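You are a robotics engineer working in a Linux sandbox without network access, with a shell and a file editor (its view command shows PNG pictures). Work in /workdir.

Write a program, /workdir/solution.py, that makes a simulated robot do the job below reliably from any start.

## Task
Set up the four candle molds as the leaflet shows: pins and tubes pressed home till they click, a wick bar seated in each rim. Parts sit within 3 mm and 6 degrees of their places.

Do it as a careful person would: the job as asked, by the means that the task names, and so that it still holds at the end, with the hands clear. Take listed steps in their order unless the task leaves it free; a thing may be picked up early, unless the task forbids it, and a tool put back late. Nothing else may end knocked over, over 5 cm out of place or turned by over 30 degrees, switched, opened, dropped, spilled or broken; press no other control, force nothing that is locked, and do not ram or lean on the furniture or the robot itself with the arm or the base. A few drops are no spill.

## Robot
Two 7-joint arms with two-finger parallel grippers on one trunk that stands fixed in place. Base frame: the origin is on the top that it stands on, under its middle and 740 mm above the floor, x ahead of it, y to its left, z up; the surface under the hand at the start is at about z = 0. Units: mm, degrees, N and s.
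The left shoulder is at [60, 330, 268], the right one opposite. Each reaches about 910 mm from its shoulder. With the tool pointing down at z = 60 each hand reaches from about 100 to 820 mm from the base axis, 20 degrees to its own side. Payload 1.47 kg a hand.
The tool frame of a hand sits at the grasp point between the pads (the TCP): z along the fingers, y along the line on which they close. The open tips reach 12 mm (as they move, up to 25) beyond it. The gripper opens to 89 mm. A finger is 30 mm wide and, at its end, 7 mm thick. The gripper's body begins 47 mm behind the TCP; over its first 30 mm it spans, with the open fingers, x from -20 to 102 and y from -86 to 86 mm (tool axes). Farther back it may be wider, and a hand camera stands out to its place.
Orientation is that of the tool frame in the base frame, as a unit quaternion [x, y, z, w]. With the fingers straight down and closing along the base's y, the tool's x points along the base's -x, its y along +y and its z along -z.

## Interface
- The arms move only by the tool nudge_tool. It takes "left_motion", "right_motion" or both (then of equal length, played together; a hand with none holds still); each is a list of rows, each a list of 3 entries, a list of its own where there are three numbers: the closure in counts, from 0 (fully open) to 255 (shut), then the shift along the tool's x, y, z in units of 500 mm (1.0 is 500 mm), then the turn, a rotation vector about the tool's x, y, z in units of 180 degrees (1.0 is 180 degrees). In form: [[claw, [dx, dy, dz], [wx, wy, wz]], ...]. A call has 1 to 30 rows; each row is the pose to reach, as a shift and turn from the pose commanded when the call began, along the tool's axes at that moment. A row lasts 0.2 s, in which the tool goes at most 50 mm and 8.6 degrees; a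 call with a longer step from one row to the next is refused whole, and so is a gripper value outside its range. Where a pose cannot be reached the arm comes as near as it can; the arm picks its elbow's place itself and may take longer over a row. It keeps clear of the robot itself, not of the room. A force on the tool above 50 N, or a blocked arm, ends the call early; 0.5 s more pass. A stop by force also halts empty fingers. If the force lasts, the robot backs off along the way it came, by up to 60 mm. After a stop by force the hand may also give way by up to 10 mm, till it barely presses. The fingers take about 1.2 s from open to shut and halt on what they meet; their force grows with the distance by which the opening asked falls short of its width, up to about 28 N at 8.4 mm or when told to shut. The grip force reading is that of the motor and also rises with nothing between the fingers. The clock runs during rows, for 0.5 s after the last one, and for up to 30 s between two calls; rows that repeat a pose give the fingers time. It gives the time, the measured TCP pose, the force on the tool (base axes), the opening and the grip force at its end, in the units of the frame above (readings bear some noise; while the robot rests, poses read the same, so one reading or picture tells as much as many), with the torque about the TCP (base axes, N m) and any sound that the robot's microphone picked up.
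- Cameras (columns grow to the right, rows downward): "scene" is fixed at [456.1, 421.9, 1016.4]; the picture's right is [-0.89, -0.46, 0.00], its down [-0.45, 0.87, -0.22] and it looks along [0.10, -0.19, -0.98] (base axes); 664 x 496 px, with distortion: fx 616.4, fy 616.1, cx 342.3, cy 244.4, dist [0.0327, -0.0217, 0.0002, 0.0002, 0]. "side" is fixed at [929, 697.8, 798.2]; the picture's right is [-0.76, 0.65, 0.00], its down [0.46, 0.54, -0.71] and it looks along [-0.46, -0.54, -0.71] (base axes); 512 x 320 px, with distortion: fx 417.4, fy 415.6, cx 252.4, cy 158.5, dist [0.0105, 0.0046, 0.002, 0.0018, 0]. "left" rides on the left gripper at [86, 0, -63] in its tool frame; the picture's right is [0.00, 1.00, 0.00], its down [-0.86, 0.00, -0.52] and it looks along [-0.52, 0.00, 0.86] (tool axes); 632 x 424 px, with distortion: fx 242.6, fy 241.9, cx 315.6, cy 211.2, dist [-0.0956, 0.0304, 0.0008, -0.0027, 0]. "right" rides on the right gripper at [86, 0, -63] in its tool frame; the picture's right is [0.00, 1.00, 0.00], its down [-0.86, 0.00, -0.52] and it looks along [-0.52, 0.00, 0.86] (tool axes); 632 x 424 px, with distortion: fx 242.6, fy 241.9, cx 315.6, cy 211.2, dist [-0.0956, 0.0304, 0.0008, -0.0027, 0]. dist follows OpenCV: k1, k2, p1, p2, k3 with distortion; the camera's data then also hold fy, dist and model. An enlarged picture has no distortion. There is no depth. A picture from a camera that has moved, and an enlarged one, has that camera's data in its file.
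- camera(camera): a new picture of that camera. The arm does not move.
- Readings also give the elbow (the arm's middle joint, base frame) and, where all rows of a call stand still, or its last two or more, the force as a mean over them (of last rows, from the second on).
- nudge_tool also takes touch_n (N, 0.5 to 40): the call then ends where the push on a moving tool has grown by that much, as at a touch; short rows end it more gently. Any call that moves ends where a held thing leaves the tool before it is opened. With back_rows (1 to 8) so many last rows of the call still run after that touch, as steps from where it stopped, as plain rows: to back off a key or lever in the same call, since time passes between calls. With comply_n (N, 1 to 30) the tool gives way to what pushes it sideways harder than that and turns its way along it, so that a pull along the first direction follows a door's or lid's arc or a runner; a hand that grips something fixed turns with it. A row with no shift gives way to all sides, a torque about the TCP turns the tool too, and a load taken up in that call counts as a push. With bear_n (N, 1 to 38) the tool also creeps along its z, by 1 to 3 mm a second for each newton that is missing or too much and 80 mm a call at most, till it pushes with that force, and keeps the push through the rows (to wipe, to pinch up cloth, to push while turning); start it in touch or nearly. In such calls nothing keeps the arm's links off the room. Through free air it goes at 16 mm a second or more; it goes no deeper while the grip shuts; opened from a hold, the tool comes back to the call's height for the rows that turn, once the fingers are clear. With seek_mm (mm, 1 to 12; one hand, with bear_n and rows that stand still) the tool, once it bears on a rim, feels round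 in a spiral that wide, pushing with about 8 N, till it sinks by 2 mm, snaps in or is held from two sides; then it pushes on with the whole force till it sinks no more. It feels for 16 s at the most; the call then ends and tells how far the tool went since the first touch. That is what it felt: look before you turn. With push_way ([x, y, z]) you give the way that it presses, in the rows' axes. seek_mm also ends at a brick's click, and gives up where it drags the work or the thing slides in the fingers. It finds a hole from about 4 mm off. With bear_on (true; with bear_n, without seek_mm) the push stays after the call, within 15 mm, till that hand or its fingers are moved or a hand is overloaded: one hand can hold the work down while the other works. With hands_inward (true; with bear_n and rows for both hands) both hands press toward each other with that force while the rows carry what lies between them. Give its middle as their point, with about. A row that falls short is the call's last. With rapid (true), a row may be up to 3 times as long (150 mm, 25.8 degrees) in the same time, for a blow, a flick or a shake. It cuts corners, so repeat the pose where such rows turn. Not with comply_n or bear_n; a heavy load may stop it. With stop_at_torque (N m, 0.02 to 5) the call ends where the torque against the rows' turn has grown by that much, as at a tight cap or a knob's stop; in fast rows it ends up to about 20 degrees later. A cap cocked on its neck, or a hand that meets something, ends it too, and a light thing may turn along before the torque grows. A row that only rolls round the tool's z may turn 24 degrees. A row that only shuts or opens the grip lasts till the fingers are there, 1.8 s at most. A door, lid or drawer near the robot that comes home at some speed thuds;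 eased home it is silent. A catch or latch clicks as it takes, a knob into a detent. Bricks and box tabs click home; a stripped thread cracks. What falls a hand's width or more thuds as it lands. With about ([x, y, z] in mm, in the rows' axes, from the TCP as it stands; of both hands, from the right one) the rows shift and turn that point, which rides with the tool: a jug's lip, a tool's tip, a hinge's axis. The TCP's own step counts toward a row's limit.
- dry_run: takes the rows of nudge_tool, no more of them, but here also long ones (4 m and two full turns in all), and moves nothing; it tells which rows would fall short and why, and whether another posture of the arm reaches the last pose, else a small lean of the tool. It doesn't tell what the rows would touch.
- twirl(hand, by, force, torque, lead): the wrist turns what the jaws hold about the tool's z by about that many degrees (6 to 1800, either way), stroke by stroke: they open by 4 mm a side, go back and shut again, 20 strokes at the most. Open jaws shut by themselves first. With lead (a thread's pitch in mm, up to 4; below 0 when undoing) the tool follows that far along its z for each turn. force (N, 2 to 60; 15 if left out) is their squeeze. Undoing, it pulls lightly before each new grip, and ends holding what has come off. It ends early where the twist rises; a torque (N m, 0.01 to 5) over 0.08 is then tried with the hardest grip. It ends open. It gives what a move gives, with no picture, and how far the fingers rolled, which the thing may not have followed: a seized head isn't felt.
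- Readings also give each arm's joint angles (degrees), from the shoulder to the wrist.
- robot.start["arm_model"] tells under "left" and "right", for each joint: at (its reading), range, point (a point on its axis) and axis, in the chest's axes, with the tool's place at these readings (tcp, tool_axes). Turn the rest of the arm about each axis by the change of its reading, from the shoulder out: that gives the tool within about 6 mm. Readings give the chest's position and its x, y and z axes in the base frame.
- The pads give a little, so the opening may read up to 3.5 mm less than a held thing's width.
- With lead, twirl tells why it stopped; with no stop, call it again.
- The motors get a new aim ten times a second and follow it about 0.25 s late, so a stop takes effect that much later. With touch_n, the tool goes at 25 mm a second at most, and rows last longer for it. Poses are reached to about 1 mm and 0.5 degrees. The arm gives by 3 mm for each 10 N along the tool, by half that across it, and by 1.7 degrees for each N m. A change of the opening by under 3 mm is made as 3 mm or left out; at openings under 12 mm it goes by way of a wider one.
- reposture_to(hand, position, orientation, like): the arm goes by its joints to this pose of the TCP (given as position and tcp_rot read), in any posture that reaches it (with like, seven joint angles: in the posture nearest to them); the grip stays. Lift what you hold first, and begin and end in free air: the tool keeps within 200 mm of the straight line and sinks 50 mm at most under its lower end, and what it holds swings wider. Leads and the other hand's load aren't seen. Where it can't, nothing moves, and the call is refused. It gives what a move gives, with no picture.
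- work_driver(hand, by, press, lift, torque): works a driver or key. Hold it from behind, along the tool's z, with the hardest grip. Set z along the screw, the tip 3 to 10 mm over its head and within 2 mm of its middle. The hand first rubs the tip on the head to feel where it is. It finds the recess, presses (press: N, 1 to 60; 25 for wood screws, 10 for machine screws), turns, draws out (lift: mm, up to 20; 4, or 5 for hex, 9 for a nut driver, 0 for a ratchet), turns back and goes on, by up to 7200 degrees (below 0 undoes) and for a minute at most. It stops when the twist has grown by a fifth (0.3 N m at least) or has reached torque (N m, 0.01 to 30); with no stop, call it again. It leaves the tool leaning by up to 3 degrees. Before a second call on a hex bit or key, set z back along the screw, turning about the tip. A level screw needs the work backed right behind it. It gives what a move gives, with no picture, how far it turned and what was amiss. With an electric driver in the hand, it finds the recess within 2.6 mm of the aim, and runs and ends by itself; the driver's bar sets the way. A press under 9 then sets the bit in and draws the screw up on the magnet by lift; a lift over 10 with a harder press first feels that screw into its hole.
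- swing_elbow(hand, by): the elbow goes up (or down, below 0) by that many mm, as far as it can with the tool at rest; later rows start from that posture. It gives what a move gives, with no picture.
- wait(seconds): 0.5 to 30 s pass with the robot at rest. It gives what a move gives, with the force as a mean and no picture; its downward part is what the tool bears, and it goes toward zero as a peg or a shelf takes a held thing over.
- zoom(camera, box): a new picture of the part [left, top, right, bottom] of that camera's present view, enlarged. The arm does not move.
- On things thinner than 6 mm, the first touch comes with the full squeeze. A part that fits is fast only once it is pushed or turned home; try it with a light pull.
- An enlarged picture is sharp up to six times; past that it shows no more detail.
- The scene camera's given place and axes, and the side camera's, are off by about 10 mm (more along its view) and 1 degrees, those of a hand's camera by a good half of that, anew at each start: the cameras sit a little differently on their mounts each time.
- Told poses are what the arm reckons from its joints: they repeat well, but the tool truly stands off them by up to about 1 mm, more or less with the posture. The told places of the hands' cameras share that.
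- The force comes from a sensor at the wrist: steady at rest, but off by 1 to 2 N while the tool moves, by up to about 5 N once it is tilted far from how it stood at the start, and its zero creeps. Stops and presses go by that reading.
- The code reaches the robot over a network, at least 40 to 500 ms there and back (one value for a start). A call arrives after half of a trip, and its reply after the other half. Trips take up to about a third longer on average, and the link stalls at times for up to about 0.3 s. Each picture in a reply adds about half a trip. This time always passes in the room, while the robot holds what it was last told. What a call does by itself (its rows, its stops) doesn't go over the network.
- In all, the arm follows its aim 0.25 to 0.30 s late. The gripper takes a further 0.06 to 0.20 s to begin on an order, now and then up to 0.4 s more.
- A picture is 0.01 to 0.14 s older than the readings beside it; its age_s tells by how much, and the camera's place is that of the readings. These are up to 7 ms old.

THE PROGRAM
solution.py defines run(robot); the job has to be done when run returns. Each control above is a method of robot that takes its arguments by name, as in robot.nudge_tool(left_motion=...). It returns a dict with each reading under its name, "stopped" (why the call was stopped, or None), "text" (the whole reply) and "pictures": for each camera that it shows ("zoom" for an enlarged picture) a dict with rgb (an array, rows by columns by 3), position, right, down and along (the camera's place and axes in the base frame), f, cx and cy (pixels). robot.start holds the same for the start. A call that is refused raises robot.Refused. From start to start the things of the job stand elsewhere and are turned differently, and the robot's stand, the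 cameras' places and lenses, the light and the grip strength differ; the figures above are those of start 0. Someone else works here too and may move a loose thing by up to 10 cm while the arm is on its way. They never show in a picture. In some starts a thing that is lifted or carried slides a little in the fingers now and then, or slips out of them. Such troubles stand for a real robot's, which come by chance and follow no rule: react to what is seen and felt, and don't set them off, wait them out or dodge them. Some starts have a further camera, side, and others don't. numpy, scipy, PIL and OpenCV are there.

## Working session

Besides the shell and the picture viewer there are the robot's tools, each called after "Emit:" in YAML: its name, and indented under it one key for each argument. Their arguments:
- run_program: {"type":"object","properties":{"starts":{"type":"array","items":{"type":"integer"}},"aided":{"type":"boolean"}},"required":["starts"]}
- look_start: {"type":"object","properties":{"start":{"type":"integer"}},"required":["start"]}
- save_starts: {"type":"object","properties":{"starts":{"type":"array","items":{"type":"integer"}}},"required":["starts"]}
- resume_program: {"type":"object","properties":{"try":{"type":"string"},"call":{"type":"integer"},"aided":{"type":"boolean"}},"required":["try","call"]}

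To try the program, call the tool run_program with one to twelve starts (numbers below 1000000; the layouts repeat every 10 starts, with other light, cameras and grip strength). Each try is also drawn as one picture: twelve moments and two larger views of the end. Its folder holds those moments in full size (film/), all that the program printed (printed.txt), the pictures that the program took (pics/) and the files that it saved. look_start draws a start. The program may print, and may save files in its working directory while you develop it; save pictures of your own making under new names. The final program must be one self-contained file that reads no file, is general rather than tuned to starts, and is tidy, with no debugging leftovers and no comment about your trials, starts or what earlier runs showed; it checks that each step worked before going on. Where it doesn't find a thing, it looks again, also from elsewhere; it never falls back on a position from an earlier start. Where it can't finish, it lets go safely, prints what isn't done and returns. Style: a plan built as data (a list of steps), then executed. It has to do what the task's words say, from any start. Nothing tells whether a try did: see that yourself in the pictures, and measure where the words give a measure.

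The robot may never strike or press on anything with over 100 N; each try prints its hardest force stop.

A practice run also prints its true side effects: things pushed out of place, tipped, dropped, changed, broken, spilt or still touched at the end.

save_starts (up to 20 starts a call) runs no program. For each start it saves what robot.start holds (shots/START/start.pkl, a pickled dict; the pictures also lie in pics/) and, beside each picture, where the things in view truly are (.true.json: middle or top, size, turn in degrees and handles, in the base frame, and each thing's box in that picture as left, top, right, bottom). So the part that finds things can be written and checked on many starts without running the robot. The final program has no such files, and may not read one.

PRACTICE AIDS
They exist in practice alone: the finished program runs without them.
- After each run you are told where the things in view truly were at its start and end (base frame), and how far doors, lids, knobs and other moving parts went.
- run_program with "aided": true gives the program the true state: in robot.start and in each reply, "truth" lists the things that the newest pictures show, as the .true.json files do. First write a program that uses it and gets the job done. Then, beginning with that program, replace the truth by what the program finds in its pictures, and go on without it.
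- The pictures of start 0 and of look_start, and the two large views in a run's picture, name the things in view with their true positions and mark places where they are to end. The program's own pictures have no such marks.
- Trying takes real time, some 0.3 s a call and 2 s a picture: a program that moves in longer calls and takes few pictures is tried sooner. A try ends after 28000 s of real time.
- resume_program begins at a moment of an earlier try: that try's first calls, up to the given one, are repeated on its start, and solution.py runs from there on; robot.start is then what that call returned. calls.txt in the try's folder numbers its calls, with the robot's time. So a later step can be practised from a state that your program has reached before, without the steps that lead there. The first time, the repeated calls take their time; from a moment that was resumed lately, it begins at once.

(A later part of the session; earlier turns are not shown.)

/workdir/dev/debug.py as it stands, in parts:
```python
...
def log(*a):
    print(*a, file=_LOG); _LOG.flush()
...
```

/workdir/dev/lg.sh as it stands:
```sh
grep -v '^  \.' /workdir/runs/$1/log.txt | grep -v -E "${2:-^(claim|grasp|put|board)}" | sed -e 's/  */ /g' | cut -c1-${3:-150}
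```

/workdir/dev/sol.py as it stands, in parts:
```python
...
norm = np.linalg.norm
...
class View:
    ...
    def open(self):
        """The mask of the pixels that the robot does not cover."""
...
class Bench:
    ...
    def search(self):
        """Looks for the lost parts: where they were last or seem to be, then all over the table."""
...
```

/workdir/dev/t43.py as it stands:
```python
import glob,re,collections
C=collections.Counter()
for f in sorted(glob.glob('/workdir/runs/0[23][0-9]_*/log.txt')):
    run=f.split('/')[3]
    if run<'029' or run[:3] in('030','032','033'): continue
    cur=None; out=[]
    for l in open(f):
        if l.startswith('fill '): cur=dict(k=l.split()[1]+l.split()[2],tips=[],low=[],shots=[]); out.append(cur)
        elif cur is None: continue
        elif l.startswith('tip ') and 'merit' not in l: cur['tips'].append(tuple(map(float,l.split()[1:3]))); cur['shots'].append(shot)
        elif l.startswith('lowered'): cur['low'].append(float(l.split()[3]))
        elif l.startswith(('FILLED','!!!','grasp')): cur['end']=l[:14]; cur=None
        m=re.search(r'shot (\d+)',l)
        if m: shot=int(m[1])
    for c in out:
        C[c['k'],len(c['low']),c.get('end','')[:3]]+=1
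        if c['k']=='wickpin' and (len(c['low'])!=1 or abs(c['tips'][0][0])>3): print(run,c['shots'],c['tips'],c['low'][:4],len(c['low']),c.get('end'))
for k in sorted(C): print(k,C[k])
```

Emit:
run_program:
  starts: [70,71,72,73,76,78,79,80,83,84,86,89]
  aided: true

```text
start 70: the program ran to its end; ended at 1127 s after 704 calls; force stops 0; side effects: none; picture: runs/035_start70/film.png
truly, at the start (base frame, mm): wick bar middle [351.0, 257.0, 15.0], turned 41.0 degrees; wick bar middle [247.0, 325.0, 15.0], turned 56.0 degrees; wick bar middle [410.0, 373.0, 9.0], turned -16.0 degrees; wick bar middle [283.0, 155.0, 15.0], turned -155.0 degrees; wick pin middle [335.0, 118.0, 66.0], turned -180.0 degrees; short mold tube middle [487.0, 287.0, 31.0], turned 106.0 degrees; wick pin middle [295.0, 118.0, 66.0], turned 180.0 degrees; tall mold tube middle [833.0, 58.0, 31.0], turned -90.0 degrees; wick pin middle [255.0, 118.0, 66.0], turned -180.0 degrees; tall mold tube middle [825.0, 187.0, 31.0], turned 20.0 degrees; wick pin middle [215.0, 118.0, 66.0], turned 180.0 degrees; short mold tube middle [708.0, 258.0, 31.0], turned -167.0 degrees; candle mold leaflet middle [544.0, -103.0, 133.0], turned -174.0 degrees; mold rack middle [550.0, 152.0, 22.0], turned 180.0 degrees; work board middle [550.0, 202.0, 17.0], turned 180.0 degrees
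truly, at the end (base frame, mm): wick bar middle [667.0, 152.0, 87.0], turned 0.0 degrees; wick bar middle [432.0, 152.0, 87.0], turned 0.0 degrees; wick bar middle [590.0, 152.0, 117.0], turned -180.0 degrees; wick bar middle [510.0, 152.0, 117.0], turned 180.0 degrees; wick pin middle [667.0, 152.0, 82.0], turned -173.0 degrees; short mold tube middle [667.0, 152.0, 54.0], turned 70.0 degrees; wick pin middle [589.0, 152.0, 82.0], turned -174.0 degrees; tall mold tube middle [589.0, 152.0, 69.0], turned -31.0 degrees; wick pin middle [511.0, 152.0, 82.0], turned 168.0 degrees; tall mold tube middle [511.0, 152.0, 69.0], turned -14.0 degrees; wick pin middle [433.0, 152.0, 82.0], turned -178.0 degrees; short mold tube middle [433.0, 152.0, 54.0], turned -85.0 degrees
All four molds are set up.

start 71: the program ran to its end; ended at 2099 s after 1119 calls; force stops 0; side effects: none; picture: runs/035_start71/film.png
truly, at the start (base frame, mm): wick bar middle [344.0, -186.0, 15.0], turned -153.0 degrees; wick bar middle [453.0, 100.0, 15.0], turned 9.0 degrees; wick bar middle [547.0, -23.0, 15.0], turned 112.0 degrees; wick bar middle [257.0, -26.0, 9.0], turned -114.0 degrees; wick pin middle [391.0, -153.0, 66.0], turned 135.0 degrees; short mold tube middle [789.0, -328.0, 31.0], turned 42.0 degrees; wick pin middle [363.0, -125.0, 66.0], turned 135.0 degrees; tall mold tube middle [711.0, -565.0, 31.0], turned -70.0 degrees; wick pin middle [335.0, -97.0, 66.0], turned 135.0 degrees; tall mold tube middle [646.0, -498.0, 31.0], turned 6.0 degrees; wick pin middle [306.0, -68.0, 66.0], turned 135.0 degrees; short mold tube middle [851.0, -378.0, 31.0], turned 135.0 degrees; candle mold leaflet middle [395.0, -515.0, 133.0], turned 133.0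 degrees; work board middle [602.0, -246.0, 17.0], turned 135.0 degrees; mold rack middle [567.0, -282.0, 22.0], turned 135.0 degrees
truly, at the end (base frame, mm): wick bar middle [650.0, -364.0, 87.0], turned 135.0 degrees; wick bar middle [540.0, -254.0, 117.0], turned -45.0 degrees; wick bar middle [595.0, -309.0, 117.0], turned 135.0 degrees; wick bar middle [484.0, -199.0, 87.0], turned 135.0 degrees; wick pin middle [650.0, -364.0, 82.0], turned 136.0 degrees; short mold tube middle [650.0, -364.0, 54.0], turned 1.0 degrees; wick pin middle [594.0, -309.0, 82.0], turned 135.0 degrees; tall mold tube middle [594.0, -309.0, 69.0], turned 174.0 degrees; wick pin middle [539.0, -254.0, 82.0], turned 135.0 degrees; tall mold tube middle [539.0, -254.0, 69.0], turned -151.0 degrees; wick pin middle [484.0, -199.0, 82.0], turned 147.0 degrees; short mold tube middle [484.0, -199.0, 54.0], turned 120.0 degrees; candle mold leaflet middle [395.0, -515.0, 133.0], turned 133.0 degrees
All four molds are set up.

start 72: the program ran to its end; ended at 1166 s after 757 calls; force stops 0; side effects: none; picture: runs/035_start72/film.png
truly, at the start (base frame, mm): wick bar middle [520.0, -88.0, 14.0], turned -122.0 degrees; wick bar middle [315.0, 96.0, 9.0], turned 66.0 degrees; wick bar middle [544.0, -284.0, 15.0], turned 155.0 degrees; wick bar middle [330.0, -15.0, 15.0], turned -20.0 degrees; wick pin middle [285.0, -188.0, 66.0], turned 135.0 degrees; short mold tube middle [573.0, -495.0, 31.0], turned -42.0 degrees; wick pin middle [257.0, -160.0, 66.0], turned 135.0 degrees; tall mold tube middle [648.0, -419.0, 31.0], turned 35.0 degrees; wick pin middle [229.0, -132.0, 66.0], turned 135.0 degrees; tall mold tube middle [766.0, -371.0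, 31.0], turned -110.0 degrees; wick pin middle [200.0, -104.0, 66.0], turned 135.0 degrees; short mold tube middle [864.0, -472.0, 28.0], turned -127.0 degrees; mold rack middle [461.0, -317.0, 22.0], turned 135.0 degrees; work board middle [496.0, -281.0, 17.0], turned 135.0 degrees; candle mold leaflet middle [277.0, -524.0, 133.0], turned 144.0 degrees
truly, at the end (base frame, mm): wick bar middle [488.0, -344.0, 117.0], turned -45.0 degrees; wick bar middle [378.0, -234.0, 87.0], turned -45.0 degrees; wick bar middle [544.0, -399.0, 87.0], turned 134.0 degrees; wick bar middle [433.0, -289.0, 117.0], turned -45.0 degrees; wick pin middle [544.0, -399.0, 82.0], turned 135.0 degrees; short mold tube middle [544.0, -399.0, 54.0], turned -73.0 degrees; wick pin middle [489.0, -344.0, 82.0], turned 135.0 degrees; tall mold tube middle [489.0, -344.0, 69.0], turned -30.0 degrees; wick pin middle [434.0, -289.0, 82.0], turned 135.0 degrees; tall mold tube middle [434.0, -289.0, 69.0], turned -109.0 degrees; wick pin middle [378.0, -234.0, 82.0], turned 144.0 degrees; short mold tube middle [378.0, -234.0, 54.0], turned -172.0 degrees; candle mold leaflet middle [277.0, -524.0, 133.0], turned 144.0 degrees
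All four molds are set up.

start 73: the program ran to its end; ended at 1015 s after 661 calls; force stops 0; side effects: none; picture: runs/035_start73/film.png
truly, at the start (base frame, mm): wick bar middle [433.0, -262.0, 15.0], turned 133.0 degrees; wick bar middle [385.0, -98.0, 15.0], turned 132.0 degrees; wick bar middle [344.0, -196.0, 15.0], turned 157.0 degrees; wick bar middle [641.0, -151.0, 15.0], turned -88.0 degrees; wick pin middle [391.0, -153.0, 66.0], turned 135.0 degrees; short mold tube middle [816.0, -424.0, 31.0], turned -35.0 degrees; wick pin middle [363.0, -125.0, 66.0], turned 135.0 degrees; tall mold tube middle [919.0, -318.0, 28.0], turned -70.0 degrees; wick pin middle [335.0, -97.0, 66.0], turned 135.0 degrees; tall mold tube middle [718.0, -551.0, 31.0], turned 178.0 degrees; wick pin middle [306.0, -68.0, 66.0], turned 135.0 degrees; short mold tube middle [832.0, -265.0, 31.0], turned 149.0 degrees; candle mold leaflet middle [408.0, -528.0, 133.0], turned 146.0 degrees; mold rack middle [567.0, -282.0, 22.0], turned 135.0 degrees; work board middle [602.0, -246.0, 17.0], turned 135.0 degrees
truly, at the end (base frame, mm): wick bar middle [594.0, -309.0, 117.0], turned 135.0 degrees; wick bar middle [485.0, -198.0, 87.0], turned 135.0 degrees; wick bar middle [540.0, -254.0, 117.0], turned 135.0 degrees; wick bar middle [650.0, -364.0, 87.0], turned -45.0 degrees; wick pin middle [650.0, -364.0, 82.0], turned 135.0 degrees; short mold tube middle [650.0, -364.0, 54.0], turned -47.0 degrees; wick pin middle [595.0, -309.0, 82.0], turned 135.0 degrees; tall mold tube middle [595.0, -309.0, 69.0], turned -82.0 degrees; wick pin middle [540.0, -254.0, 82.0], turned 135.0 degrees; tall mold tube middle [540.0, -254.0, 69.0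], turned -131.0 degrees; wick pin middle [484.0, -199.0, 82.0], turned 135.0 degrees; short mold tube middle [484.0, -199.0, 54.0], turned -69.0 degrees; candle mold leaflet middle [408.0, -528.0, 133.0], turned 146.0 degrees
All four molds are set up.

start 76: the program ran to its end; ended at 1246 s after 700 calls; force stops 0; side effects: none; picture: runs/035_start76/film.png
truly, at the start (base frame, mm): wick bar middle [249.0, 144.0, 15.0], turned 179.0 degrees; wick bar middle [152.0, 246.0, 9.0], turned 54.0 degrees; wick bar middle [572.0, 254.0, 15.0], turned -31.0 degrees; wick bar middle [500.0, 78.0, 15.0], turned 163.0 degrees; wick pin middle [335.0, 118.0, 66.0], turned -180.0 degrees; short mold tube middle [902.0, 149.0, 31.0], turned -145.0 degrees; wick pin middle [295.0, 118.0, 66.0], turned -180.0 degrees; tall mold tube middle [652.0, 308.0, 31.0], turned -136.0 degrees; wick pin middle [255.0, 118.0, 66.0], turned -180.0 degrees; tall mold tube middle [759.0, 334.0, 31.0], turned 153.0 degrees; wick pin middle [215.0, 118.0, 66.0], turned -180.0 degrees; short mold tube middle [798.0, 76.0, 31.0], turned -152.0 degrees; candle mold leaflet middle [493.0, -131.0, 133.0], turned 176.0 degrees; mold rack middle [550.0, 152.0, 22.0], turned 180.0 degrees; work board middle [550.0, 202.0, 17.0], turned 180.0 degrees
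truly, at the end (base frame, mm): wick bar middle [512.0, 152.0, 117.0], turned -180.0 degrees; wick bar middle [433.0, 151.0, 87.0], turned 0.0 degrees; wick bar middle [668.0, 152.0, 87.0], turned 0.0 degrees; wick bar middle [590.0, 152.0, 117.0], turned -180.0 degrees; wick pin middle [667.0, 152.0, 82.0], turned 168.0 degrees; short mold tube middle [667.0, 152.0, 54.0], turned -85.0 degrees; wick pin middle [589.0, 152.0, 82.0], turned -174.0 degrees; tall mold tube middle [589.0, 152.0, 69.0], turned -90.0 degrees; wick pin middle [511.0, 152.0, 82.0], turned -175.0 degrees; tall mold tube middle [511.0, 152.0, 69.0], turned 100.0 degrees; wick pin middle [433.0, 152.0, 82.0], turned 172.0 degrees; short mold tube middle [433.0, 152.0, 54.0], turned -87.0 degrees
All four molds are set up.

start 78: the program ran to its end; ended at 942 s after 638 calls; force stops 0; side effects: none; picture: runs/035_start78/film.png
truly, at the start (base frame, mm): wick bar middle [639.0, -110.0, 15.0], turned 139.0 degrees; wick bar middle [414.0, -214.0, 12.0], turned 41.0 degrees; wick bar middle [692.0, -60.0, 15.0], turned 174.0 degrees; wick bar middle [509.0, 120.0, 15.0], turned -11.0 degrees; wick pin middle [427.0, -118.0, 66.0], turned 135.0 degrees; short mold tube middle [733.0, -506.0, 31.0], turned 156.0 degrees; wick pin middle [398.0, -90.0, 66.0], turned 135.0 degrees; tall mold tube middle [851.0, -427.0, 31.0], turned -167.0 degrees; wick pin middle [370.0, -61.0, 66.0], turned 135.0 degrees; tall mold tube middle [938.0, -335.0, 31.0], turned -129.0 degrees; wick pin middle [342.0, -33.0, 66.0], turned 135.0 degrees; short mold tube middle [742.0, -231.0, 31.0], turned 96.0 degrees; candle mold leaflet middle [419.0, -472.0, 133.0], turned 140.0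 degrees; mold rack middle [602.0, -246.0, 22.0], turned 135.0 degrees; work board middle [638.0, -211.0, 17.0], turned 135.0 degrees
truly, at the end (base frame, mm): wick bar middle [685.0, -328.0, 87.0], turned 135.0 degrees; wick bar middle [575.0, -220.0, 117.0], turned -45.0 degrees; wick bar middle [630.0, -274.0, 117.0], turned 135.0 degrees; wick bar middle [520.0, -164.0, 87.0], turned -45.0 degrees; wick pin middle [685.0, -329.0, 82.0], turned 135.0 degrees; short mold tube middle [685.0, -329.0, 54.0], turned -60.0 degrees; wick pin middle [630.0, -274.0, 82.0], turned 135.0 degrees; tall mold tube middle [630.0, -274.0, 69.0], turned -106.0 degrees; wick pin middle [575.0, -219.0, 82.0], turned 135.0 degrees; tall mold tube middle [575.0, -219.0, 69.0], turned -109.0 degrees; wick pin middle [520.0, -163.0, 82.0], turned 147.0 degrees; short mold tube middle [520.0, -163.0, 54.0], turned -26.0 degrees; candle mold leaflet middle [419.0, -472.0, 133.0], turned 140.0 degrees
All four molds are set up.

start 79: the program ran to its end; ended at 1711 s after 1068 calls; force stops 0; side effects: none; picture: runs/035_start79/film.png
truly, at the start (base frame, mm): wick bar middle [570.0, 94.0, 7.0], turned -37.0 degrees; wick bar middle [346.0, -1.0, 15.0], turned -42.0 degrees; wick bar middle [517.0, -322.0, 11.0], turned 105.0 degrees; wick bar middle [585.0, -16.0, 15.0], turned -68.0 degrees; wick pin middle [391.0, -82.0, 66.0], turned 135.0 degrees; short mold tube middle [722.0, -190.0, 31.0], turned 24.0 degrees; wick pin middle [363.0, -54.0, 66.0], turned 135.0 degrees; tall mold tube middle [604.0, -399.0, 30.0], turned -41.0 degrees; wick pin middle [334.0, -26.0, 66.0], turned 135.0 degrees; tall mold tube middle [837.0, -229.0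, 31.0], turned 77.0 degrees; wick pin middle [306.0, 2.0, 66.0], turned 135.0 degrees; short mold tube middle [931.0, -398.0, 29.0], turned 61.0 degrees; candle mold leaflet middle [453.0, -483.0, 133.0], turned 133.0 degrees; mold rack middle [567.0, -211.0, 22.0], turned 135.0 degrees; work board middle [602.0, -175.0, 17.0], turned 135.0 degrees
truly, at the end (base frame, mm): wick bar middle [484.0, -128.0, 87.0], turned -45.0 degrees; wick bar middle [539.0, -182.0, 117.0], turned -45.0 degrees; wick bar middle [648.0, -294.0, 87.0], turned 135.0 degrees; wick bar middle [594.0, -238.0, 117.0], turned -45.0 degrees; wick pin middle [649.0, -294.0, 82.0], turned 135.0 degrees; short mold tube middle [649.0, -294.0, 54.0], turned 12.0 degrees; wick pin middle [594.0, -238.0, 82.0], turned 134.0 degrees; tall mold tube middle [594.0, -238.0, 69.0], turned 179.0 degrees; wick pin middle [539.0, -183.0, 82.0], turned 147.0 degrees; tall mold tube middle [539.0, -183.0, 69.0], turned 46.0 degrees; wick pin middle [484.0, -128.0, 82.0], turned 133.0 degrees; short mold tube middle [484.0, -128.0, 54.0], turned 14.0 degrees; candle mold leaflet middle [453.0, -483.0, 133.0], turned 133.0 degrees
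All four molds are set up.

start 80: the program ran to its end; ended at 1154 s after 710 calls; force stops 0; side effects: none; picture: runs/035_start80/film.png
truly, at the start (base frame, mm): wick bar middle [351.0, 257.0, 15.0], turned 41.0 degrees; wick bar middle [247.0, 325.0, 15.0], turned 56.0 degrees; wick bar middle [410.0, 373.0, 9.0], turned -16.0 degrees; wick bar middle [283.0, 155.0, 15.0], turned -155.0 degrees; wick pin middle [335.0, 118.0, 66.0], turned -180.0 degrees; short mold tube middle [487.0, 287.0, 31.0], turned 106.0 degrees; wick pin middle [295.0, 118.0, 66.0], turned 180.0 degrees; tall mold tube middle [833.0, 58.0, 31.0], turned -90.0 degrees; wick pin middle [255.0, 118.0, 66.0], turned -180.0 degrees; tall mold tube middle [825.0, 187.0, 31.0], turned 20.0 degrees; wick pin middle [215.0, 118.0, 66.0], turned 180.0 degrees; short mold tube middle [708.0, 258.0, 31.0], turned -167.0 degrees; candle mold leaflet middle [544.0, -103.0, 133.0], turned -174.0 degrees; mold rack middle [550.0, 152.0, 22.0], turned 180.0 degrees; work board middle [550.0, 202.0, 17.0], turned 180.0 degrees
truly, at the end (base frame, mm): wick bar middle [668.0, 152.0, 87.0], turned 0.0 degrees; wick bar middle [434.0, 152.0, 87.0], turned 0.0 degrees; wick bar middle [590.0, 152.0, 117.0], turned 180.0 degrees; wick bar middle [512.0, 152.0, 117.0], turned -180.0 degrees; wick pin middle [667.0, 152.0, 82.0], turned 172.0 degrees; short mold tube middle [667.0, 152.0, 54.0], turned 45.0 degrees; wick pin middle [589.0, 152.0, 82.0], turned -173.0 degrees; tall mold tube middle [589.0, 152.0, 69.0], turned -29.0 degrees; wick pin middle [511.0, 152.0, 82.0], turned 168.0 degrees; tall mold tube middle [511.0, 152.0, 69.0], turned 13.0 degrees;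 wick pin middle [433.0, 152.0, 82.0], turned -177.0 degrees; short mold tube middle [433.0, 152.0, 54.0], turned -75.0 degrees
All four molds are set up.

start 83: the program ran to its end; ended at 1331 s after 787 calls; force stops 0; side effects: none; picture: runs/035_start83/film.png
truly, at the start (base frame, mm): wick bar middle [433.0, -262.0, 15.0], turned 133.0 degrees; wick bar middle [385.0, -98.0, 15.0], turned 132.0 degrees; wick bar middle [344.0, -196.0, 15.0], turned 157.0 degrees; wick bar middle [641.0, -151.0, 15.0], turned -88.0 degrees; wick pin middle [391.0, -153.0, 66.0], turned 135.0 degrees; short mold tube middle [816.0, -424.0, 31.0], turned -35.0 degrees; wick pin middle [363.0, -125.0, 66.0], turned 135.0 degrees; tall mold tube middle [919.0, -318.0, 28.0], turned -70.0 degrees; wick pin middle [335.0, -97.0, 66.0], turned 135.0 degrees; tall mold tube middle [718.0, -551.0, 31.0], turned 178.0 degrees; wick pin middle [306.0, -68.0, 66.0], turned 135.0 degrees; short mold tube middle [832.0, -265.0, 31.0], turned 149.0 degrees; candle mold leaflet middle [408.0, -528.0, 133.0], turned 146.0 degrees; work board middle [602.0, -246.0, 17.0], turned 135.0 degrees; mold rack middle [567.0, -282.0, 22.0], turned 135.0 degrees
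truly, at the end (base frame, mm): wick bar middle [596.0, -309.0, 117.0], turned 135.0 degrees; wick bar middle [485.0, -199.0, 87.0], turned 135.0 degrees; wick bar middle [540.0, -255.0, 117.0], turned 135.0 degrees; wick bar middle [650.0, -364.0, 87.0], turned -45.0 degrees; wick pin middle [650.0, -364.0, 82.0], turned 135.0 degrees; short mold tube middle [650.0, -364.0, 54.0], turned -31.0 degrees; wick pin middle [595.0, -309.0, 82.0], turned 135.0 degrees; tall mold tube middle [595.0, -309.0, 69.0], turned -108.0 degrees; wick pin middle [540.0, -254.0, 82.0], turned 135.0 degrees; tall mold tube middle [540.0, -254.0, 69.0], turned -124.0 degrees; wick pin middle [485.0, -199.0, 82.0], turned 145.0 degrees; short mold tube middle [485.0, -199.0, 54.0], turned -26.0 degrees; candle mold leaflet middle [408.0, -528.0, 133.0], turned 146.0 degrees
All four molds are set up.

start 84: the program ran to its end; ended at 1209 s after 823 calls; force stops 0; side effects: none; picture: runs/035_start84/film.png
truly, at the start (base frame, mm): wick bar middle [538.0, -93.0, 12.0], turned 23.0 degrees; wick bar middle [325.0, -112.0, 15.0], turned 60.0 degrees; wick bar middle [578.0, -200.0, 15.0], turned 170.0 degrees; wick bar middle [180.0, -159.0, 15.0], turned -161.0 degrees; wick pin middle [320.0, -224.0, 66.0], turned 135.0 degrees; short mold tube middle [702.0, -414.0, 31.0], turned 50.0 degrees; wick pin middle [292.0, -196.0, 66.0], turned 135.0 degrees; tall mold tube middle [654.0, -306.0, 31.0], turned -158.0 degrees; wick pin middle [264.0, -167.0, 66.0], turned 135.0 degrees; tall mold tube middle [791.0, -337.0, 28.0], turned 144.0 degrees; wick pin middle [236.0, -139.0, 66.0], turned 135.0 degrees; short mold tube middle [727.0, -622.0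, 31.0], turned 113.0 degrees; candle mold leaflet middle [294.0, -555.0, 133.0], turned 122.0 degrees; mold rack middle [496.0, -352.0, 22.0], turned 135.0 degrees; work board middle [532.0, -317.0, 17.0], turned 135.0 degrees
truly, at the end (base frame, mm): wick bar middle [524.0, -380.0, 117.0], turned -46.0 degrees; wick bar middle [469.0, -325.0, 117.0], turned -45.0 degrees; wick bar middle [579.0, -436.0, 87.0], turned 135.0 degrees; wick bar middle [413.0, -269.0, 87.0], turned 135.0 degrees; wick pin middle [579.0, -435.0, 82.0], turned 135.0 degrees; short mold tube middle [579.0, -435.0, 54.0], turned 3.0 degrees; wick pin middle [524.0, -380.0, 82.0], turned 135.0 degrees; tall mold tube middle [524.0, -380.0, 69.0], turned -132.0 degrees; wick pin middle [469.0, -325.0, 82.0], turned 135.0 degrees; tall mold tube middle [469.0, -325.0, 69.0], turned -17.0 degrees; wick pin middle [414.0, -269.0, 82.0], turned 135.0 degrees; short mold tube middle [414.0, -269.0, 54.0], turned -113.0 degrees; candle mold leaflet middle [294.0, -555.0, 133.0], turned 122.0 degrees
All four molds are set up.

start 86: the program ran to its end; ended at 1172 s after 782 calls; force stops 0; side effects: none; picture: runs/035_start86/film.png
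truly, at the start (base frame, mm): wick bar middle [249.0, 144.0, 15.0], turned 179.0 degrees; wick bar middle [152.0, 246.0, 9.0], turned 54.0 degrees; wick bar middle [572.0, 254.0, 15.0], turned -31.0 degrees; wick bar middle [500.0, 78.0, 15.0], turned 163.0 degrees; wick pin middle [335.0, 118.0, 66.0], turned -180.0 degrees; short mold tube middle [902.0, 149.0, 31.0], turned -145.0 degrees; wick pin middle [295.0, 118.0, 66.0], turned -180.0 degrees; tall mold tube middle [652.0, 308.0, 31.0], turned -136.0 degrees; wick pin middle [255.0, 118.0, 66.0], turned -180.0 degrees; tall mold tube middle [759.0, 334.0, 31.0], turned 153.0 degrees; wick pin middle [215.0, 118.0, 66.0], turned -180.0 degrees; short mold tube middle [798.0, 76.0, 31.0], turned -152.0 degrees; candle mold leaflet middle [493.0, -131.0, 133.0], turned 176.0 degrees; mold rack middle [550.0, 152.0, 22.0], turned 180.0 degrees; work board middle [550.0, 202.0, 17.0], turned 180.0 degrees
truly, at the end (base frame, mm): wick bar middle [512.0, 151.0, 117.0], turned 180.0 degrees; wick bar middle [434.0, 151.0, 87.0], turned 0.0 degrees; wick bar middle [666.0, 152.0, 87.0], turned -180.0 degrees; wick bar middle [589.0, 152.0, 117.0], turned -180.0 degrees; wick pin middle [667.0, 152.0, 82.0], turned 169.0 degrees; short mold tube middle [667.0, 152.0, 54.0], turned -90.0 degrees; wick pin middle [589.0, 152.0, 82.0], turned -172.0 degrees; tall mold tube middle [589.0, 152.0, 69.0], turned 71.0 degrees; wick pin middle [511.0, 152.0, 82.0], turned -175.0 degrees; tall mold tube middle [511.0, 152.0, 69.0], turned 80.0 degrees; wick pin middle [433.0, 152.0, 82.0], turned 171.0 degrees; short mold tube middle [433.0, 152.0, 54.0], turned -70.0 degrees
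All four molds are set up.

start 89: the program ran to its end; ended at 1728 s after 1118 calls; force stops 0; side effects: none; picture: runs/035_start89/film.png
truly, at the start (base frame, mm): wick bar middle [570.0, 94.0, 7.0], turned -37.0 degrees; wick bar middle [346.0, -1.0, 15.0], turned -42.0 degrees; wick bar middle [517.0, -322.0, 11.0], turned 105.0 degrees; wick bar middle [585.0, -16.0, 15.0], turned -68.0 degrees; wick pin middle [391.0, -82.0, 66.0], turned 135.0 degrees; short mold tube middle [722.0, -190.0, 31.0], turned 24.0 degrees; wick pin middle [363.0, -54.0, 66.0], turned 135.0 degrees; tall mold tube middle [604.0, -399.0, 30.0], turned -41.0 degrees; wick pin middle [334.0, -26.0, 66.0], turned 135.0 degrees; tall mold tube middle [837.0, -229.0, 31.0], turned 77.0 degrees; wick pin middle [306.0, 2.0, 66.0], turned 135.0 degrees; short mold tube middle [931.0, -398.0, 29.0], turned 61.0 degrees; candle mold leaflet middle [453.0, -483.0, 133.0], turned 133.0 degrees; mold rack middle [567.0, -211.0, 22.0], turned 135.0 degrees; work board middle [602.0, -175.0, 17.0], turned 135.0 degrees
truly, at the end (base frame, mm): wick bar middle [484.0, -129.0, 87.0], turned -45.0 degrees; wick bar middle [539.0, -183.0, 117.0], turned -45.0 degrees; wick bar middle [649.0, -293.0, 87.0], turned 135.0 degrees; wick bar middle [594.0, -238.0, 117.0], turned -45.0 degrees; wick pin middle [649.0, -294.0, 82.0], turned 135.0 degrees; short mold tube middle [649.0, -294.0, 54.0], turned -20.0 degrees; wick pin middle [594.0, -238.0, 82.0], turned 135.0 degrees; tall mold tube middle [594.0, -238.0, 69.0], turned 128.0 degrees; wick pin middle [539.0, -183.0, 82.0], turned 139.0 degrees; tall mold tube middle [539.0, -183.0, 69.0], turned -12.0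 degrees; wick pin middle [484.0, -128.0, 82.0], turned 133.0 degrees; short mold tube middle [484.0, -128.0, 54.0], turned 5.0 degrees; candle mold leaflet middle [453.0, -483.0, 133.0], turned 133.0 degrees
All four molds are set up.
```

```bash
cd /workdir; for d in runs/035_*; do echo == $d $(grep "^real" $d/log.txt); grep -E "SETBACK|leant|tight|REFUSED|thud|SLID|REGAUGED" $d/log.txt | sed -e 's/  */ /g' | cut -c1-150; done; python3 dev/t43.py | grep -E "^035|^\("
```

```text
== runs/035_start70 real 1471 cpu 76 calls 704 shots 73
SLID 26.6
== runs/035_start71 real 2538 cpu 130 calls 1119 shots 118
!!! SETBACK the part slipped out of the fingers
!!! SETBACK the part slipped out of the fingers
!!! SETBACK the tall tube is not where it was
!!! SETBACK the short tube does not go into its place
 . 671 repos r [651.4, -364.1, 260.4] F [-0.4, 0.5, 1.0] w 18.5 dq 0 [-5 28 2 73 0 84 -3] heard: thud stopped (right hand): the held thing left the to
!!! SETBACK the part slipped out of the fingers
!!! SETBACK the tube does not find its base
== runs/035_start72 real 1531 cpu 103 calls 757 shots 85
!!! SETBACK the part slipped out of the fingers
!!! SETBACK the part slipped out of the fingers
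== runs/035_start73 real 1345 cpu 72 calls 661 shots 71
== runs/035_start76 real 1577 cpu 85 calls 700 shots 76
== runs/035_start78 real 1275 cpu 71 calls 638 shots 68
== runs/035_start79 real 2170 cpu 164 calls 1068 shots 120
!!! SETBACK the tall tube is not where it was
== runs/035_start80 real 1520 cpu 79 calls 710 shots 76
== runs/035_start83 real 1710 cpu 93 calls 787 shots 88
!!! SETBACK no tall tube is left
!!! SETBACK the part slipped out of the fingers
== runs/035_start84 real 1580 cpu 78 calls 823 shots 88
== runs/035_start86 real 1515 cpu 106 calls 782 shots 86
!!! SETBACK the part slipped out of the fingers
!!! SETBACK the fingers did not get round the wick bar
== runs/035_start89 real 2187 cpu 156 calls 1118 shots 127
!!! SETBACK the tall tube is not where it was
!!! SETBACK the tall tube is not where it was
 . 965 repos r [603.1, -129.8, 146.9] F [0.2, 0.0, 0.1] w 0.0 dq 1 [ 11 26 11 97 -6 58 -100] heard: thud stopped (right hand): the held thing left the
!!! SETBACK the part slipped out of the fingers
('shorttube', 0, '!!!') 4
('shorttube', 1, '') 46
('shorttube', 1, '!!!') 1
('shorttube', 1, 'FIL') 63
('shorttube', 1, 'gra') 39
('shorttube', 2, '') 1
('shorttube', 2, 'FIL') 2
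('shorttube', 11, '!!!') 1
('talltube', 0, '!!!') 1
('talltube', 1, '') 33
('talltube', 1, 'FIL') 68
('talltube', 1, 'gra') 31
('wickbar', 0, '!!!') 3
('wickbar', 1, 'FIL') 91
('wickbar', 2, 'FIL') 14
('wickbar', 3, 'FIL') 21
('wickbar', 5, 'FIL') 1
('wickbar', 7, 'FIL') 1
('wickpin', 1, 'FIL') 134
('wickpin', 2, '!!!') 1
('wickpin', 3, 'FIL') 2
('wickpin', 11, '!!!') 2
```

```bash
cd /workdir; cat > dev/t47.py <<'E'
import glob,re,sys,numpy as np
# unexpected forces in calls that are meant to be free
for f in sorted(glob.glob(f'/workdir/runs/{sys.argv[1]}_*/log.txt')):
    out=[]; ctx=''
    for l in open(f):
        if not l.startswith('  .'): ctx=l.split()[0] if l.split() else ''; continue
        m=re.search(r'\. (\d+) (\w+) (\w) (\S*) ?\[([^\]]*)\] F \[([^\]]*)\] w (\S+)',l)
        if m:
            F=np.array(eval(m[6]))
            if np.linalg.norm(F)>8 and ctx not in('touch','bear'): out.append(f'{m[1]}:{m[2]}{m[4]}:{ctx}:{np.linalg.norm(F):.0f}')
    print(f.split('/')[3],*out)
E
python3 dev/t47.py 035
```

```text
035_start70
035_start71
035_start72
035_start73
035_start76
035_start78
035_start79
035_start80
035_start83
035_start84
035_start86
035_start89
```

```bash
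cd /workdir; sh dev/lg.sh 035_start71 '^(board|recheck| *bear|touch)' 165 | sed -n '/short tube does not go/,/FILLED/p' | head -50; echo; sh dev/lg.sh 035_start71 '^(board|recheck| *bear|touch)' 165 | grep -B20 "short tube does not go" | cut -c1-140
```

```text
!!! SETBACK the short tube does not go into its place
=== STEP fill ['short tube', (0, 3)] 1 call 641
fill short tube 0 [ 11. -5. 7. 122. 1. 63. 17.]
in hand [ 1.2 0.4 5.1 -0.6 2.6 0. ] 0.8
mold [0.2 0.1 0. ] 0.87
lowered 0 0 1.8 above floor 0.4 torque [-0.1, -0.09, -0.01]
fill short tube 3 [-5. 26. 3. 80. -1. 77. -3.]
in hand [ 1.2 0. -0.2 -0.1 2.1 0. ] 0.73
mold [ 0.2 -0.1 0. ] 0.84
lowered 0 0 1.5 above floor -0.1 torque [-0.05, -0.08, -0.02]
put [ 626.8 -199.9 8. ] cost 1.2 [ 4. 31. 10. 91. -4. 63. 15.]
!!! SETBACK the part slipped out of the fingers
=== STEP fill ['short tube', (0, 3)] 2 call 671
claim short tube [ 649.5 -364.3 55.2] y161.8 t0.0 T[650.0, -364.0, 54.0] y69.0 t180 0.47
grasp short tube [ 649.5 -364.3 55.2] y-18.2 t180.0 T[650.0, -364.0, 54.0] y69.0 t180 cost 0.0 tilt 0 open 68 (43, 49) True [-4. 27. 1. 93. -1. 60. -3.]
locate short tube [ 650.9 -364.8 56. ] y160.5 t179.7 T[650.0, -364.0, 54.0] y69.0 t180 0.83 moved [ 1.4 -0.5 0.8]
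grasp short tube [ 650.9 -364.8 56. ] y160.5 t179.7 T[650.0, -364.0, 54.0] y69.0 t180 cost 0.0 tilt 0 open 68 (43, 49) True [-5. 27. 1. 92. -1. 60. 12.]
locate short tube [ 651.1 -365.3 56.6] y161.7 t179.6 T[650.0, -364.0, 54.0] y69.0 t180 0.84 moved [ 0.1 -0.5 0.6]
grasp short tube [ 651.1 -365.3 56.6] y161.7 t179.6 T[650.0, -364.0, 54.0] y69.0 t180 cost 0.0 tilt 0 open 68 (43, 49) True [-5. 28. 2. 92. -1. 61. 27.]
locate short tube [ 650.7 -365.6 56.9] y148.9 t179.6 T[650.0, -364.0, 54.0] y69.0 t180 0.85 moved [-0.3 -0.3 0.3]
grasp short tube [ 650.7 -365.6 56.9] y148.9 t179.6 T[650.0, -364.0, 54.0] y69.0 t180 cost 0.0 tilt 0 open 68 (43, 49) True [-5. 28. 2. 92. -1. 61. 27.]
fill short tube 0 [ 12. -5. 5. 122. 0. 63. 47.]
in hand [-0.4 0.3 1. 0.3 0.1 0. ] 0.83
mold [-0. -0.5 0. ] 0.89
!!! SETBACK the tube does not find its base
=== STEP fill ['short tube', (0, 3)] 3 call 703
fill short tube 0 [ 14. -5. 3. 121. 0. 64. 47.]
in hand [-0.2 -0. 5.9 0.1 -0.6 0. ] 0.87
mold [ 0.1 -0.6 0. ] 0.88
lowered 0 0 2.2 above floor -0.3 torque [-0.03, -0.01, -0.02]
fill short tube 3 [-2. 23. -1. 85. -0. 72. 27.]
in hand [ 0.5 0. -0.1 -0. 0.8 0. ] 0.84
mold [-0.5 -0.2 0. ] 0.84
lowered 0 0 2.7 above floor 0.6 torque [-0.01, -0.06, -0.02]
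put [ 626.8 -199.9 8. ] cost 1.2 [ 8. 27. 6. 97. -4. 56. 36.]
in hand [ 0.5 -0. 0.1 0.2 1.2 -0. ] 0.8
down at 2.1
locate short tube [ 627.4 -199.9 40.3] y-45.0 t0.3 T[626.0, -199.0, 38.0] y83.0 t180 0.87 moved [0. 0.2 0.1]
grasp short tube [ 627.4 -199.9 40.3] y135.0 t179.7 T[626.0, -199.0, 38.0] y83.0 t180 cost 0.0 tilt 38 open 70 (43, 49) False [ 25. 38. 2. 89. -39. 71. -55.]
locate short tube [ 626.3 -197.1 39.1] y74.1 t0.3 T[626.0, -199.0, 38.0] y83.0 t180 0.77 moved [-1.1 2.8 -1.1]
grasp short tube [ 626.3 -197.1 39.1] y-105.9 t179.7 T[626.0, -199.0, 38.0] y83.0 t180 cost 0.0 tilt 38 open 70 (43, 49) False [ 27. 38. -0. 88. -39. 71. -54.]
put [425. -83.8 8. ] cost 1.5 [ 0. 41. 21. 94. 18. 89. -145.]
in hand [-0.3 0.4 1.2 0.1 0.6 -0.1] 0.83
down at 1.4
locate short tube [426.5 -81. 33. ] y159.7 t89.9 T[426.0, -82.0, 32.0] y70.0 t90 0.82 moved [1. 2.3 0.7]
grasp short tube [426.5 -81. 33. ] y159.7 t89.9 T[426.0, -82.0, 32.0] y70.0 t90 cost 0.0 tilt 52 open 70 (43, 49) False [ 63. 32. 5. 127. 102. -56. -25.]
locate short tube [425.4 -81.5 33.1] y160.0 t89.9 T[426.0, -82.0, 32.0] y70.0 t90 0.77 moved [-1.1 -0.5 0.1]
grasp short tube [425.4 -81.5 33.1] y160.0 t89.9 T[426.0, -82.0, 32.0] y70.0 t90 cost 0.0 tilt 52 open 70 (43, 49) False [ 66. 32. 2. 128. 103. -55. -25.]
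put [414.3 -73.3 8. ] cost 0.9 [ 15. 27. 8. 107. 22. 77. 32.]
in hand [-0.3 0.6 0.9 -0.1 0.2 0.1] 0.79

in hand [-0.6 0.4 -0.1 -0. -2. 0. ] 0.77
down at 0.6
locate short tube [ 596.1 -168.9 38.9] y-6.2 t0.4 T[595.0, -168.0, 38.0] y70.0 t180 0.73 moved [ 1.2 -0.3 0.3]
grasp short tube [ 596.1 -168.9 38.9] y-6.2 t0.4 T[595.0, -168.0, 38.0] y70.0 t180 cost 0.0 tilt 0 open 68 (43, 49) True [ 11. 23. 6. 103. -
locate short tube [ 595.8 -167.9 40.4] y-15.2 t0.5 T[595.0, -168.0, 38.0] y70.0 t180 0.86 moved [-0.3 0.9 1.5]
grasp short tube [ 595.8 -167.9 40.4] y-15.2 t0.5 T[595.0, -168.0, 38.0] y70.0 t180 cost 0.0 tilt 0 open 68 (43, 49) True [ 11. 23. 7. 102. 
fill short tube 0 [ 9. -5. 8. 122. 1. 63. 16.]
in hand [ 0.3 0.5 0.7 0.1 -0.1 0. ] 0.83
mold [ 0.6 -0.1 0. ] 0.87
lowered 0 0 7.8 above floor 5.9 torque [-0.1, -0.05, -0.02]
lowered -1 0 8.3 above floor 6.4 torque [-0.11, -0.01, 0.0]
lowered 1 0 7.3 above floor 5.4 torque [-0.07, -0.01, -0.01]
lowered 0 1 7.6 above floor 5.7 torque [-0.06, -0.06, -0.02]
lowered 0 -1 7.4 above floor 5.5 torque [-0.15, -0.01, -0.02]
lowered -2 0 7.8 above floor 5.9 torque [-0.07, -0.1, -0.01]
lowered 2 0 7.1 above floor 5.2 torque [-0.09, -0.04, -0.03]
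lowered 1 1 6.9 above floor 5.0 torque [0.04, -0.1, -0.04]
lowered -1 1 7.7 above floor 5.8 torque [-0.04, -0.07, -0.04]
lowered 1 -1 16.2 above floor 14.3 torque [-0.09, -0.02, -0.03]
lowered -1 -1 7.7 above floor 5.8 torque [-0.11, -0.09, -0.01]
!!! SETBACK the short tube does not go into its place
```

```bash
cd /workdir; sh dev/lg.sh 035_start83 '^(board|recheck| *bear|touch)' 165 | grep -B22 -A12 "no tall tube"; grep "^claim.*tube" runs/035_start83/log.txt | head -5 | sed -e 's/  */ /g'
```

```text
tip 0.0 0.5
mold [0.2 0.6 0. ] 0.65
lowered 0 0 1.0 above floor inf torque [0.09, 0.02, 0.0]
gripped press 1 [ 1.1 -0.7 -0.5 -0.4 -0.1 -0.2]
FILLED wick pin [ 483.9 -198.1 80.8] y68.5 t0.0 T[509.0, -213.0, 105.0] y135.0 t0
=== STEP fill ['tall tube', (1, 2)] 0 call 148
grasp tall tube [ 717.1 -550.2 30.2] y-92.1 t89.9 T[718.0, -551.0, 31.0] y178.0 t90 cost 0.0 tilt 52 open 70 (43, 49) False [ 15. 58. -30. 71. -32. 59. 108.]
locate tall tube [ 716.3 -550.3 30.8] y-91.6 t88.9 T[718.0, -551.0, 31.0] y178.0 t90 0.73 moved [-0.8 -0.1 0.6]
grasp tall tube [ 716.3 -550.3 30.8] y-91.6 t88.9 T[718.0, -551.0, 31.0] y178.0 t90 cost 0.0 tilt 53 open 70 (43, 49) False [ 16. 58. -32. 72. -31. 58. 108.]
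put [ 562. -135.6 7.3] cost 2.4 [ 5. 41. 4. 82. 25. 84. 41.]
in hand [-0.9 0.3 1.3 0.2 2.8 -0.1] 0.76
down at 1.5
locate tall tube [ 562.2 -135.6 53. ] y91.1 t0.0 T[562.0, -135.0, 53.0] y-123.0 t0 0.68 moved [-0.1 -0.2 -0.9]
grasp tall tube [ 562.2 -135.6 53. ] y91.1 t0.0 T[562.0, -135.0, 53.0] y-123.0 t0 cost 0.0 tilt 0 open 68 (43, 49) True [ 13. 17. 9. 107. -3. 57. 128.]
locate tall tube [ 561.3 -135.1 54.5] y-49.9 t0.2 T[562.0, -135.0, 53.0] y-123.0 t0 0.81 moved [-0.9 0.5 1.5]
grasp tall tube [ 561.3 -135.1 54.5] y-49.9 t0.2 T[562.0, -135.0, 53.0] y-123.0 t0 cost 0.0 tilt 0 open 68 (43, 49) True [ 12. 17. 10. 107. -3. 57. 128.]
fill tall tube 1 [ 13. 1. -4. 109. -0. 69. 114.]
in hand [-0.4 0.6 0.7 0.2 0.2 0. ] 0.84
mold [-0.2 0.1 0. ] 0.88
lowered 0 0 2.7 above floor 1.4 torque [0.05, 0.09, 0.01]
FILLED tall tube [ 538.7 -253.7 68.3] y68.5 t0.0 T[542.0, -245.0, 206.0] y-123.0 t0
=== STEP fill ['tall tube', (1, 2)] 0 call 207
!!! SETBACK no tall tube is left
=== STEP fill ['tall tube', (1, 2)] 1 call 207
claim short tube [ 815.4 -424.1 32.2] y55.1 t89.2 T[816.0, -424.0, 32.0] y-35.0 t90 0.65
claim short tube [ 836.1 -259.1 29.2] y59.7 t103.3 T[836.0, -260.0, 30.0] y149.0 t105 0.64
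claim tall tube [ 917.2 -319.1 29.7] y19.7 t97.9 T[920.0, -318.0, 28.0] y-70.0 t82 0.53
grasp tall tube [ 917.2 -319.1 29.7] y19.7 t97.9 T[920.0, -318.0, 28.0] y-70.0 t82 cost 1.4 tilt 36 open 78 (43, 49) False [ 3. 73. -6. 38. 14. 33. -15.]
locate tall tube [ 919. -318.1 27.6] y20.2 t96.0 T[920.0, -318.0, 28.0] y-70.0 t82 0.78 moved [ 1.8 1.1 -2. ]
grasp tall tube [ 919. -318.1 27.6] y20.2 t96.0 T[920.0, -318.0, 28.0] y-70.0 t82 cost 1.4 tilt 38 open 78 (43, 49) False [ 3. 72. -6. 41. 17. 29. -18.]
put [ 572.7 -146.1 7.3] cost 2.1 [ 4. 67. 12. 39. 14. 114. 35.]
in hand [-1. 0.4 1.9 0.2 -0.1 -0.2] 0.8
down at 1.2
locate tall tube [ 573.1 -146.1 53.2] y168.5 t0.1 T[572.0, -146.0, 53.0] y-99.0 t0 0.67 moved [-0.6 0.1 -0.3]
grasp tall tube [ 573.1 -146.1 53.2] y168.5 t0.1 T[572.0, -146.0, 53.0] y-99.0 t0 cost 0.0 tilt 0 open 68 (43, 49) True [ 6. 18. 15. 105. -5. 57. 14.]
claim tall tube [ 717.1 -550.2 30.2] y87.9 t90.1 T[718.0, -551.0, 31.0] y178.0 t90 0.65
claim short tube [ 814.7 -423.1 31.5] y55.0 t89.8 T[816.0, -424.0, 31.0] y-35.0 t90 0.62
claim short tube [ 904.7 -322.9 29.6] y19.3 t97.5 T[832.0, -265.0, 31.0] y149.0 t90 0.58
claim short tube [ 831.5 -263.8 30.3] y59.8 t87.8 T[832.0, -265.0, 31.0] y149.0 t90 0.57
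claim short tube [ 815.4 -424.1 32.2] y55.1 t89.2 T[816.0, -424.0, 32.0] y-35.0 t90 0.65
```

```bash
cd /workdir; for r in 79 89; do echo == $r; sh dev/lg.sh 035_start$r '^(board|recheck| *bear|touch|in hand|mold|lowered|tip|gripped|down|check|fill)' 150 | sed -n '1,/STEP fill/p' | grep -v -E "^claim wick|^locate" | sed -e 's/ y[-0-9.]* t[0-9.]* T/ T/' | cut -c1-140| head -42; done
```

```text
== 79
=== STEP survey [] 0 call 0
claim short tube [ 720.4 -191.9 33.7] T[722.0, -190.0, 31.0] y24.0 t90 0.67
claim tall tube [ 837. -228.9 31.5] T[837.0, -229.0, 31.0] y77.0 t90 0.63
claim tall tube [ 602.6 -398.3 31.1] T[604.0, -399.0, 30.0] y-41.0 t99 0.61
=== STEP search [] 0 call 54
claim tall tube [ 617.6 -263.7 50.3] T[604.0, -399.0, 30.0] y-41.0 t99 0.26
claim short tube [ 502.4 -154.3 38. ] T[722.0, -190.0, 31.0] y24.0 t90 0.47
=== STEP clear [] 0 call 71
cornered []
=== STEP fill ['wick pin', (3, 2, 1, 0)] 0 call 71
== 89
=== STEP survey [] 0 call 0
claim short tube [ 721.2 -191.1 32. ] T[722.0, -190.0, 31.0] y24.0 t90 0.7
claim tall tube [ 837.7 -228.9 30. ] T[837.0, -229.0, 31.0] y77.0 t90 0.6
claim tall tube [ 603.2 -398.8 29. ] T[604.0, -399.0, 30.0] y-41.0 t99 0.59
=== STEP search [] 0 call 56
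claim tall tube [ 569.5 -211.7 52.2] T[604.0, -399.0, 30.0] y-41.0 t99 0.27
claim tall tube [ 569. -205.6 49.8] T[604.0, -399.0, 30.0] y-41.0 t99 0.49
=== STEP clear [] 0 call 74
cornered []
=== STEP fill ['wick pin', (3, 2, 1, 0)] 0 call 74
```

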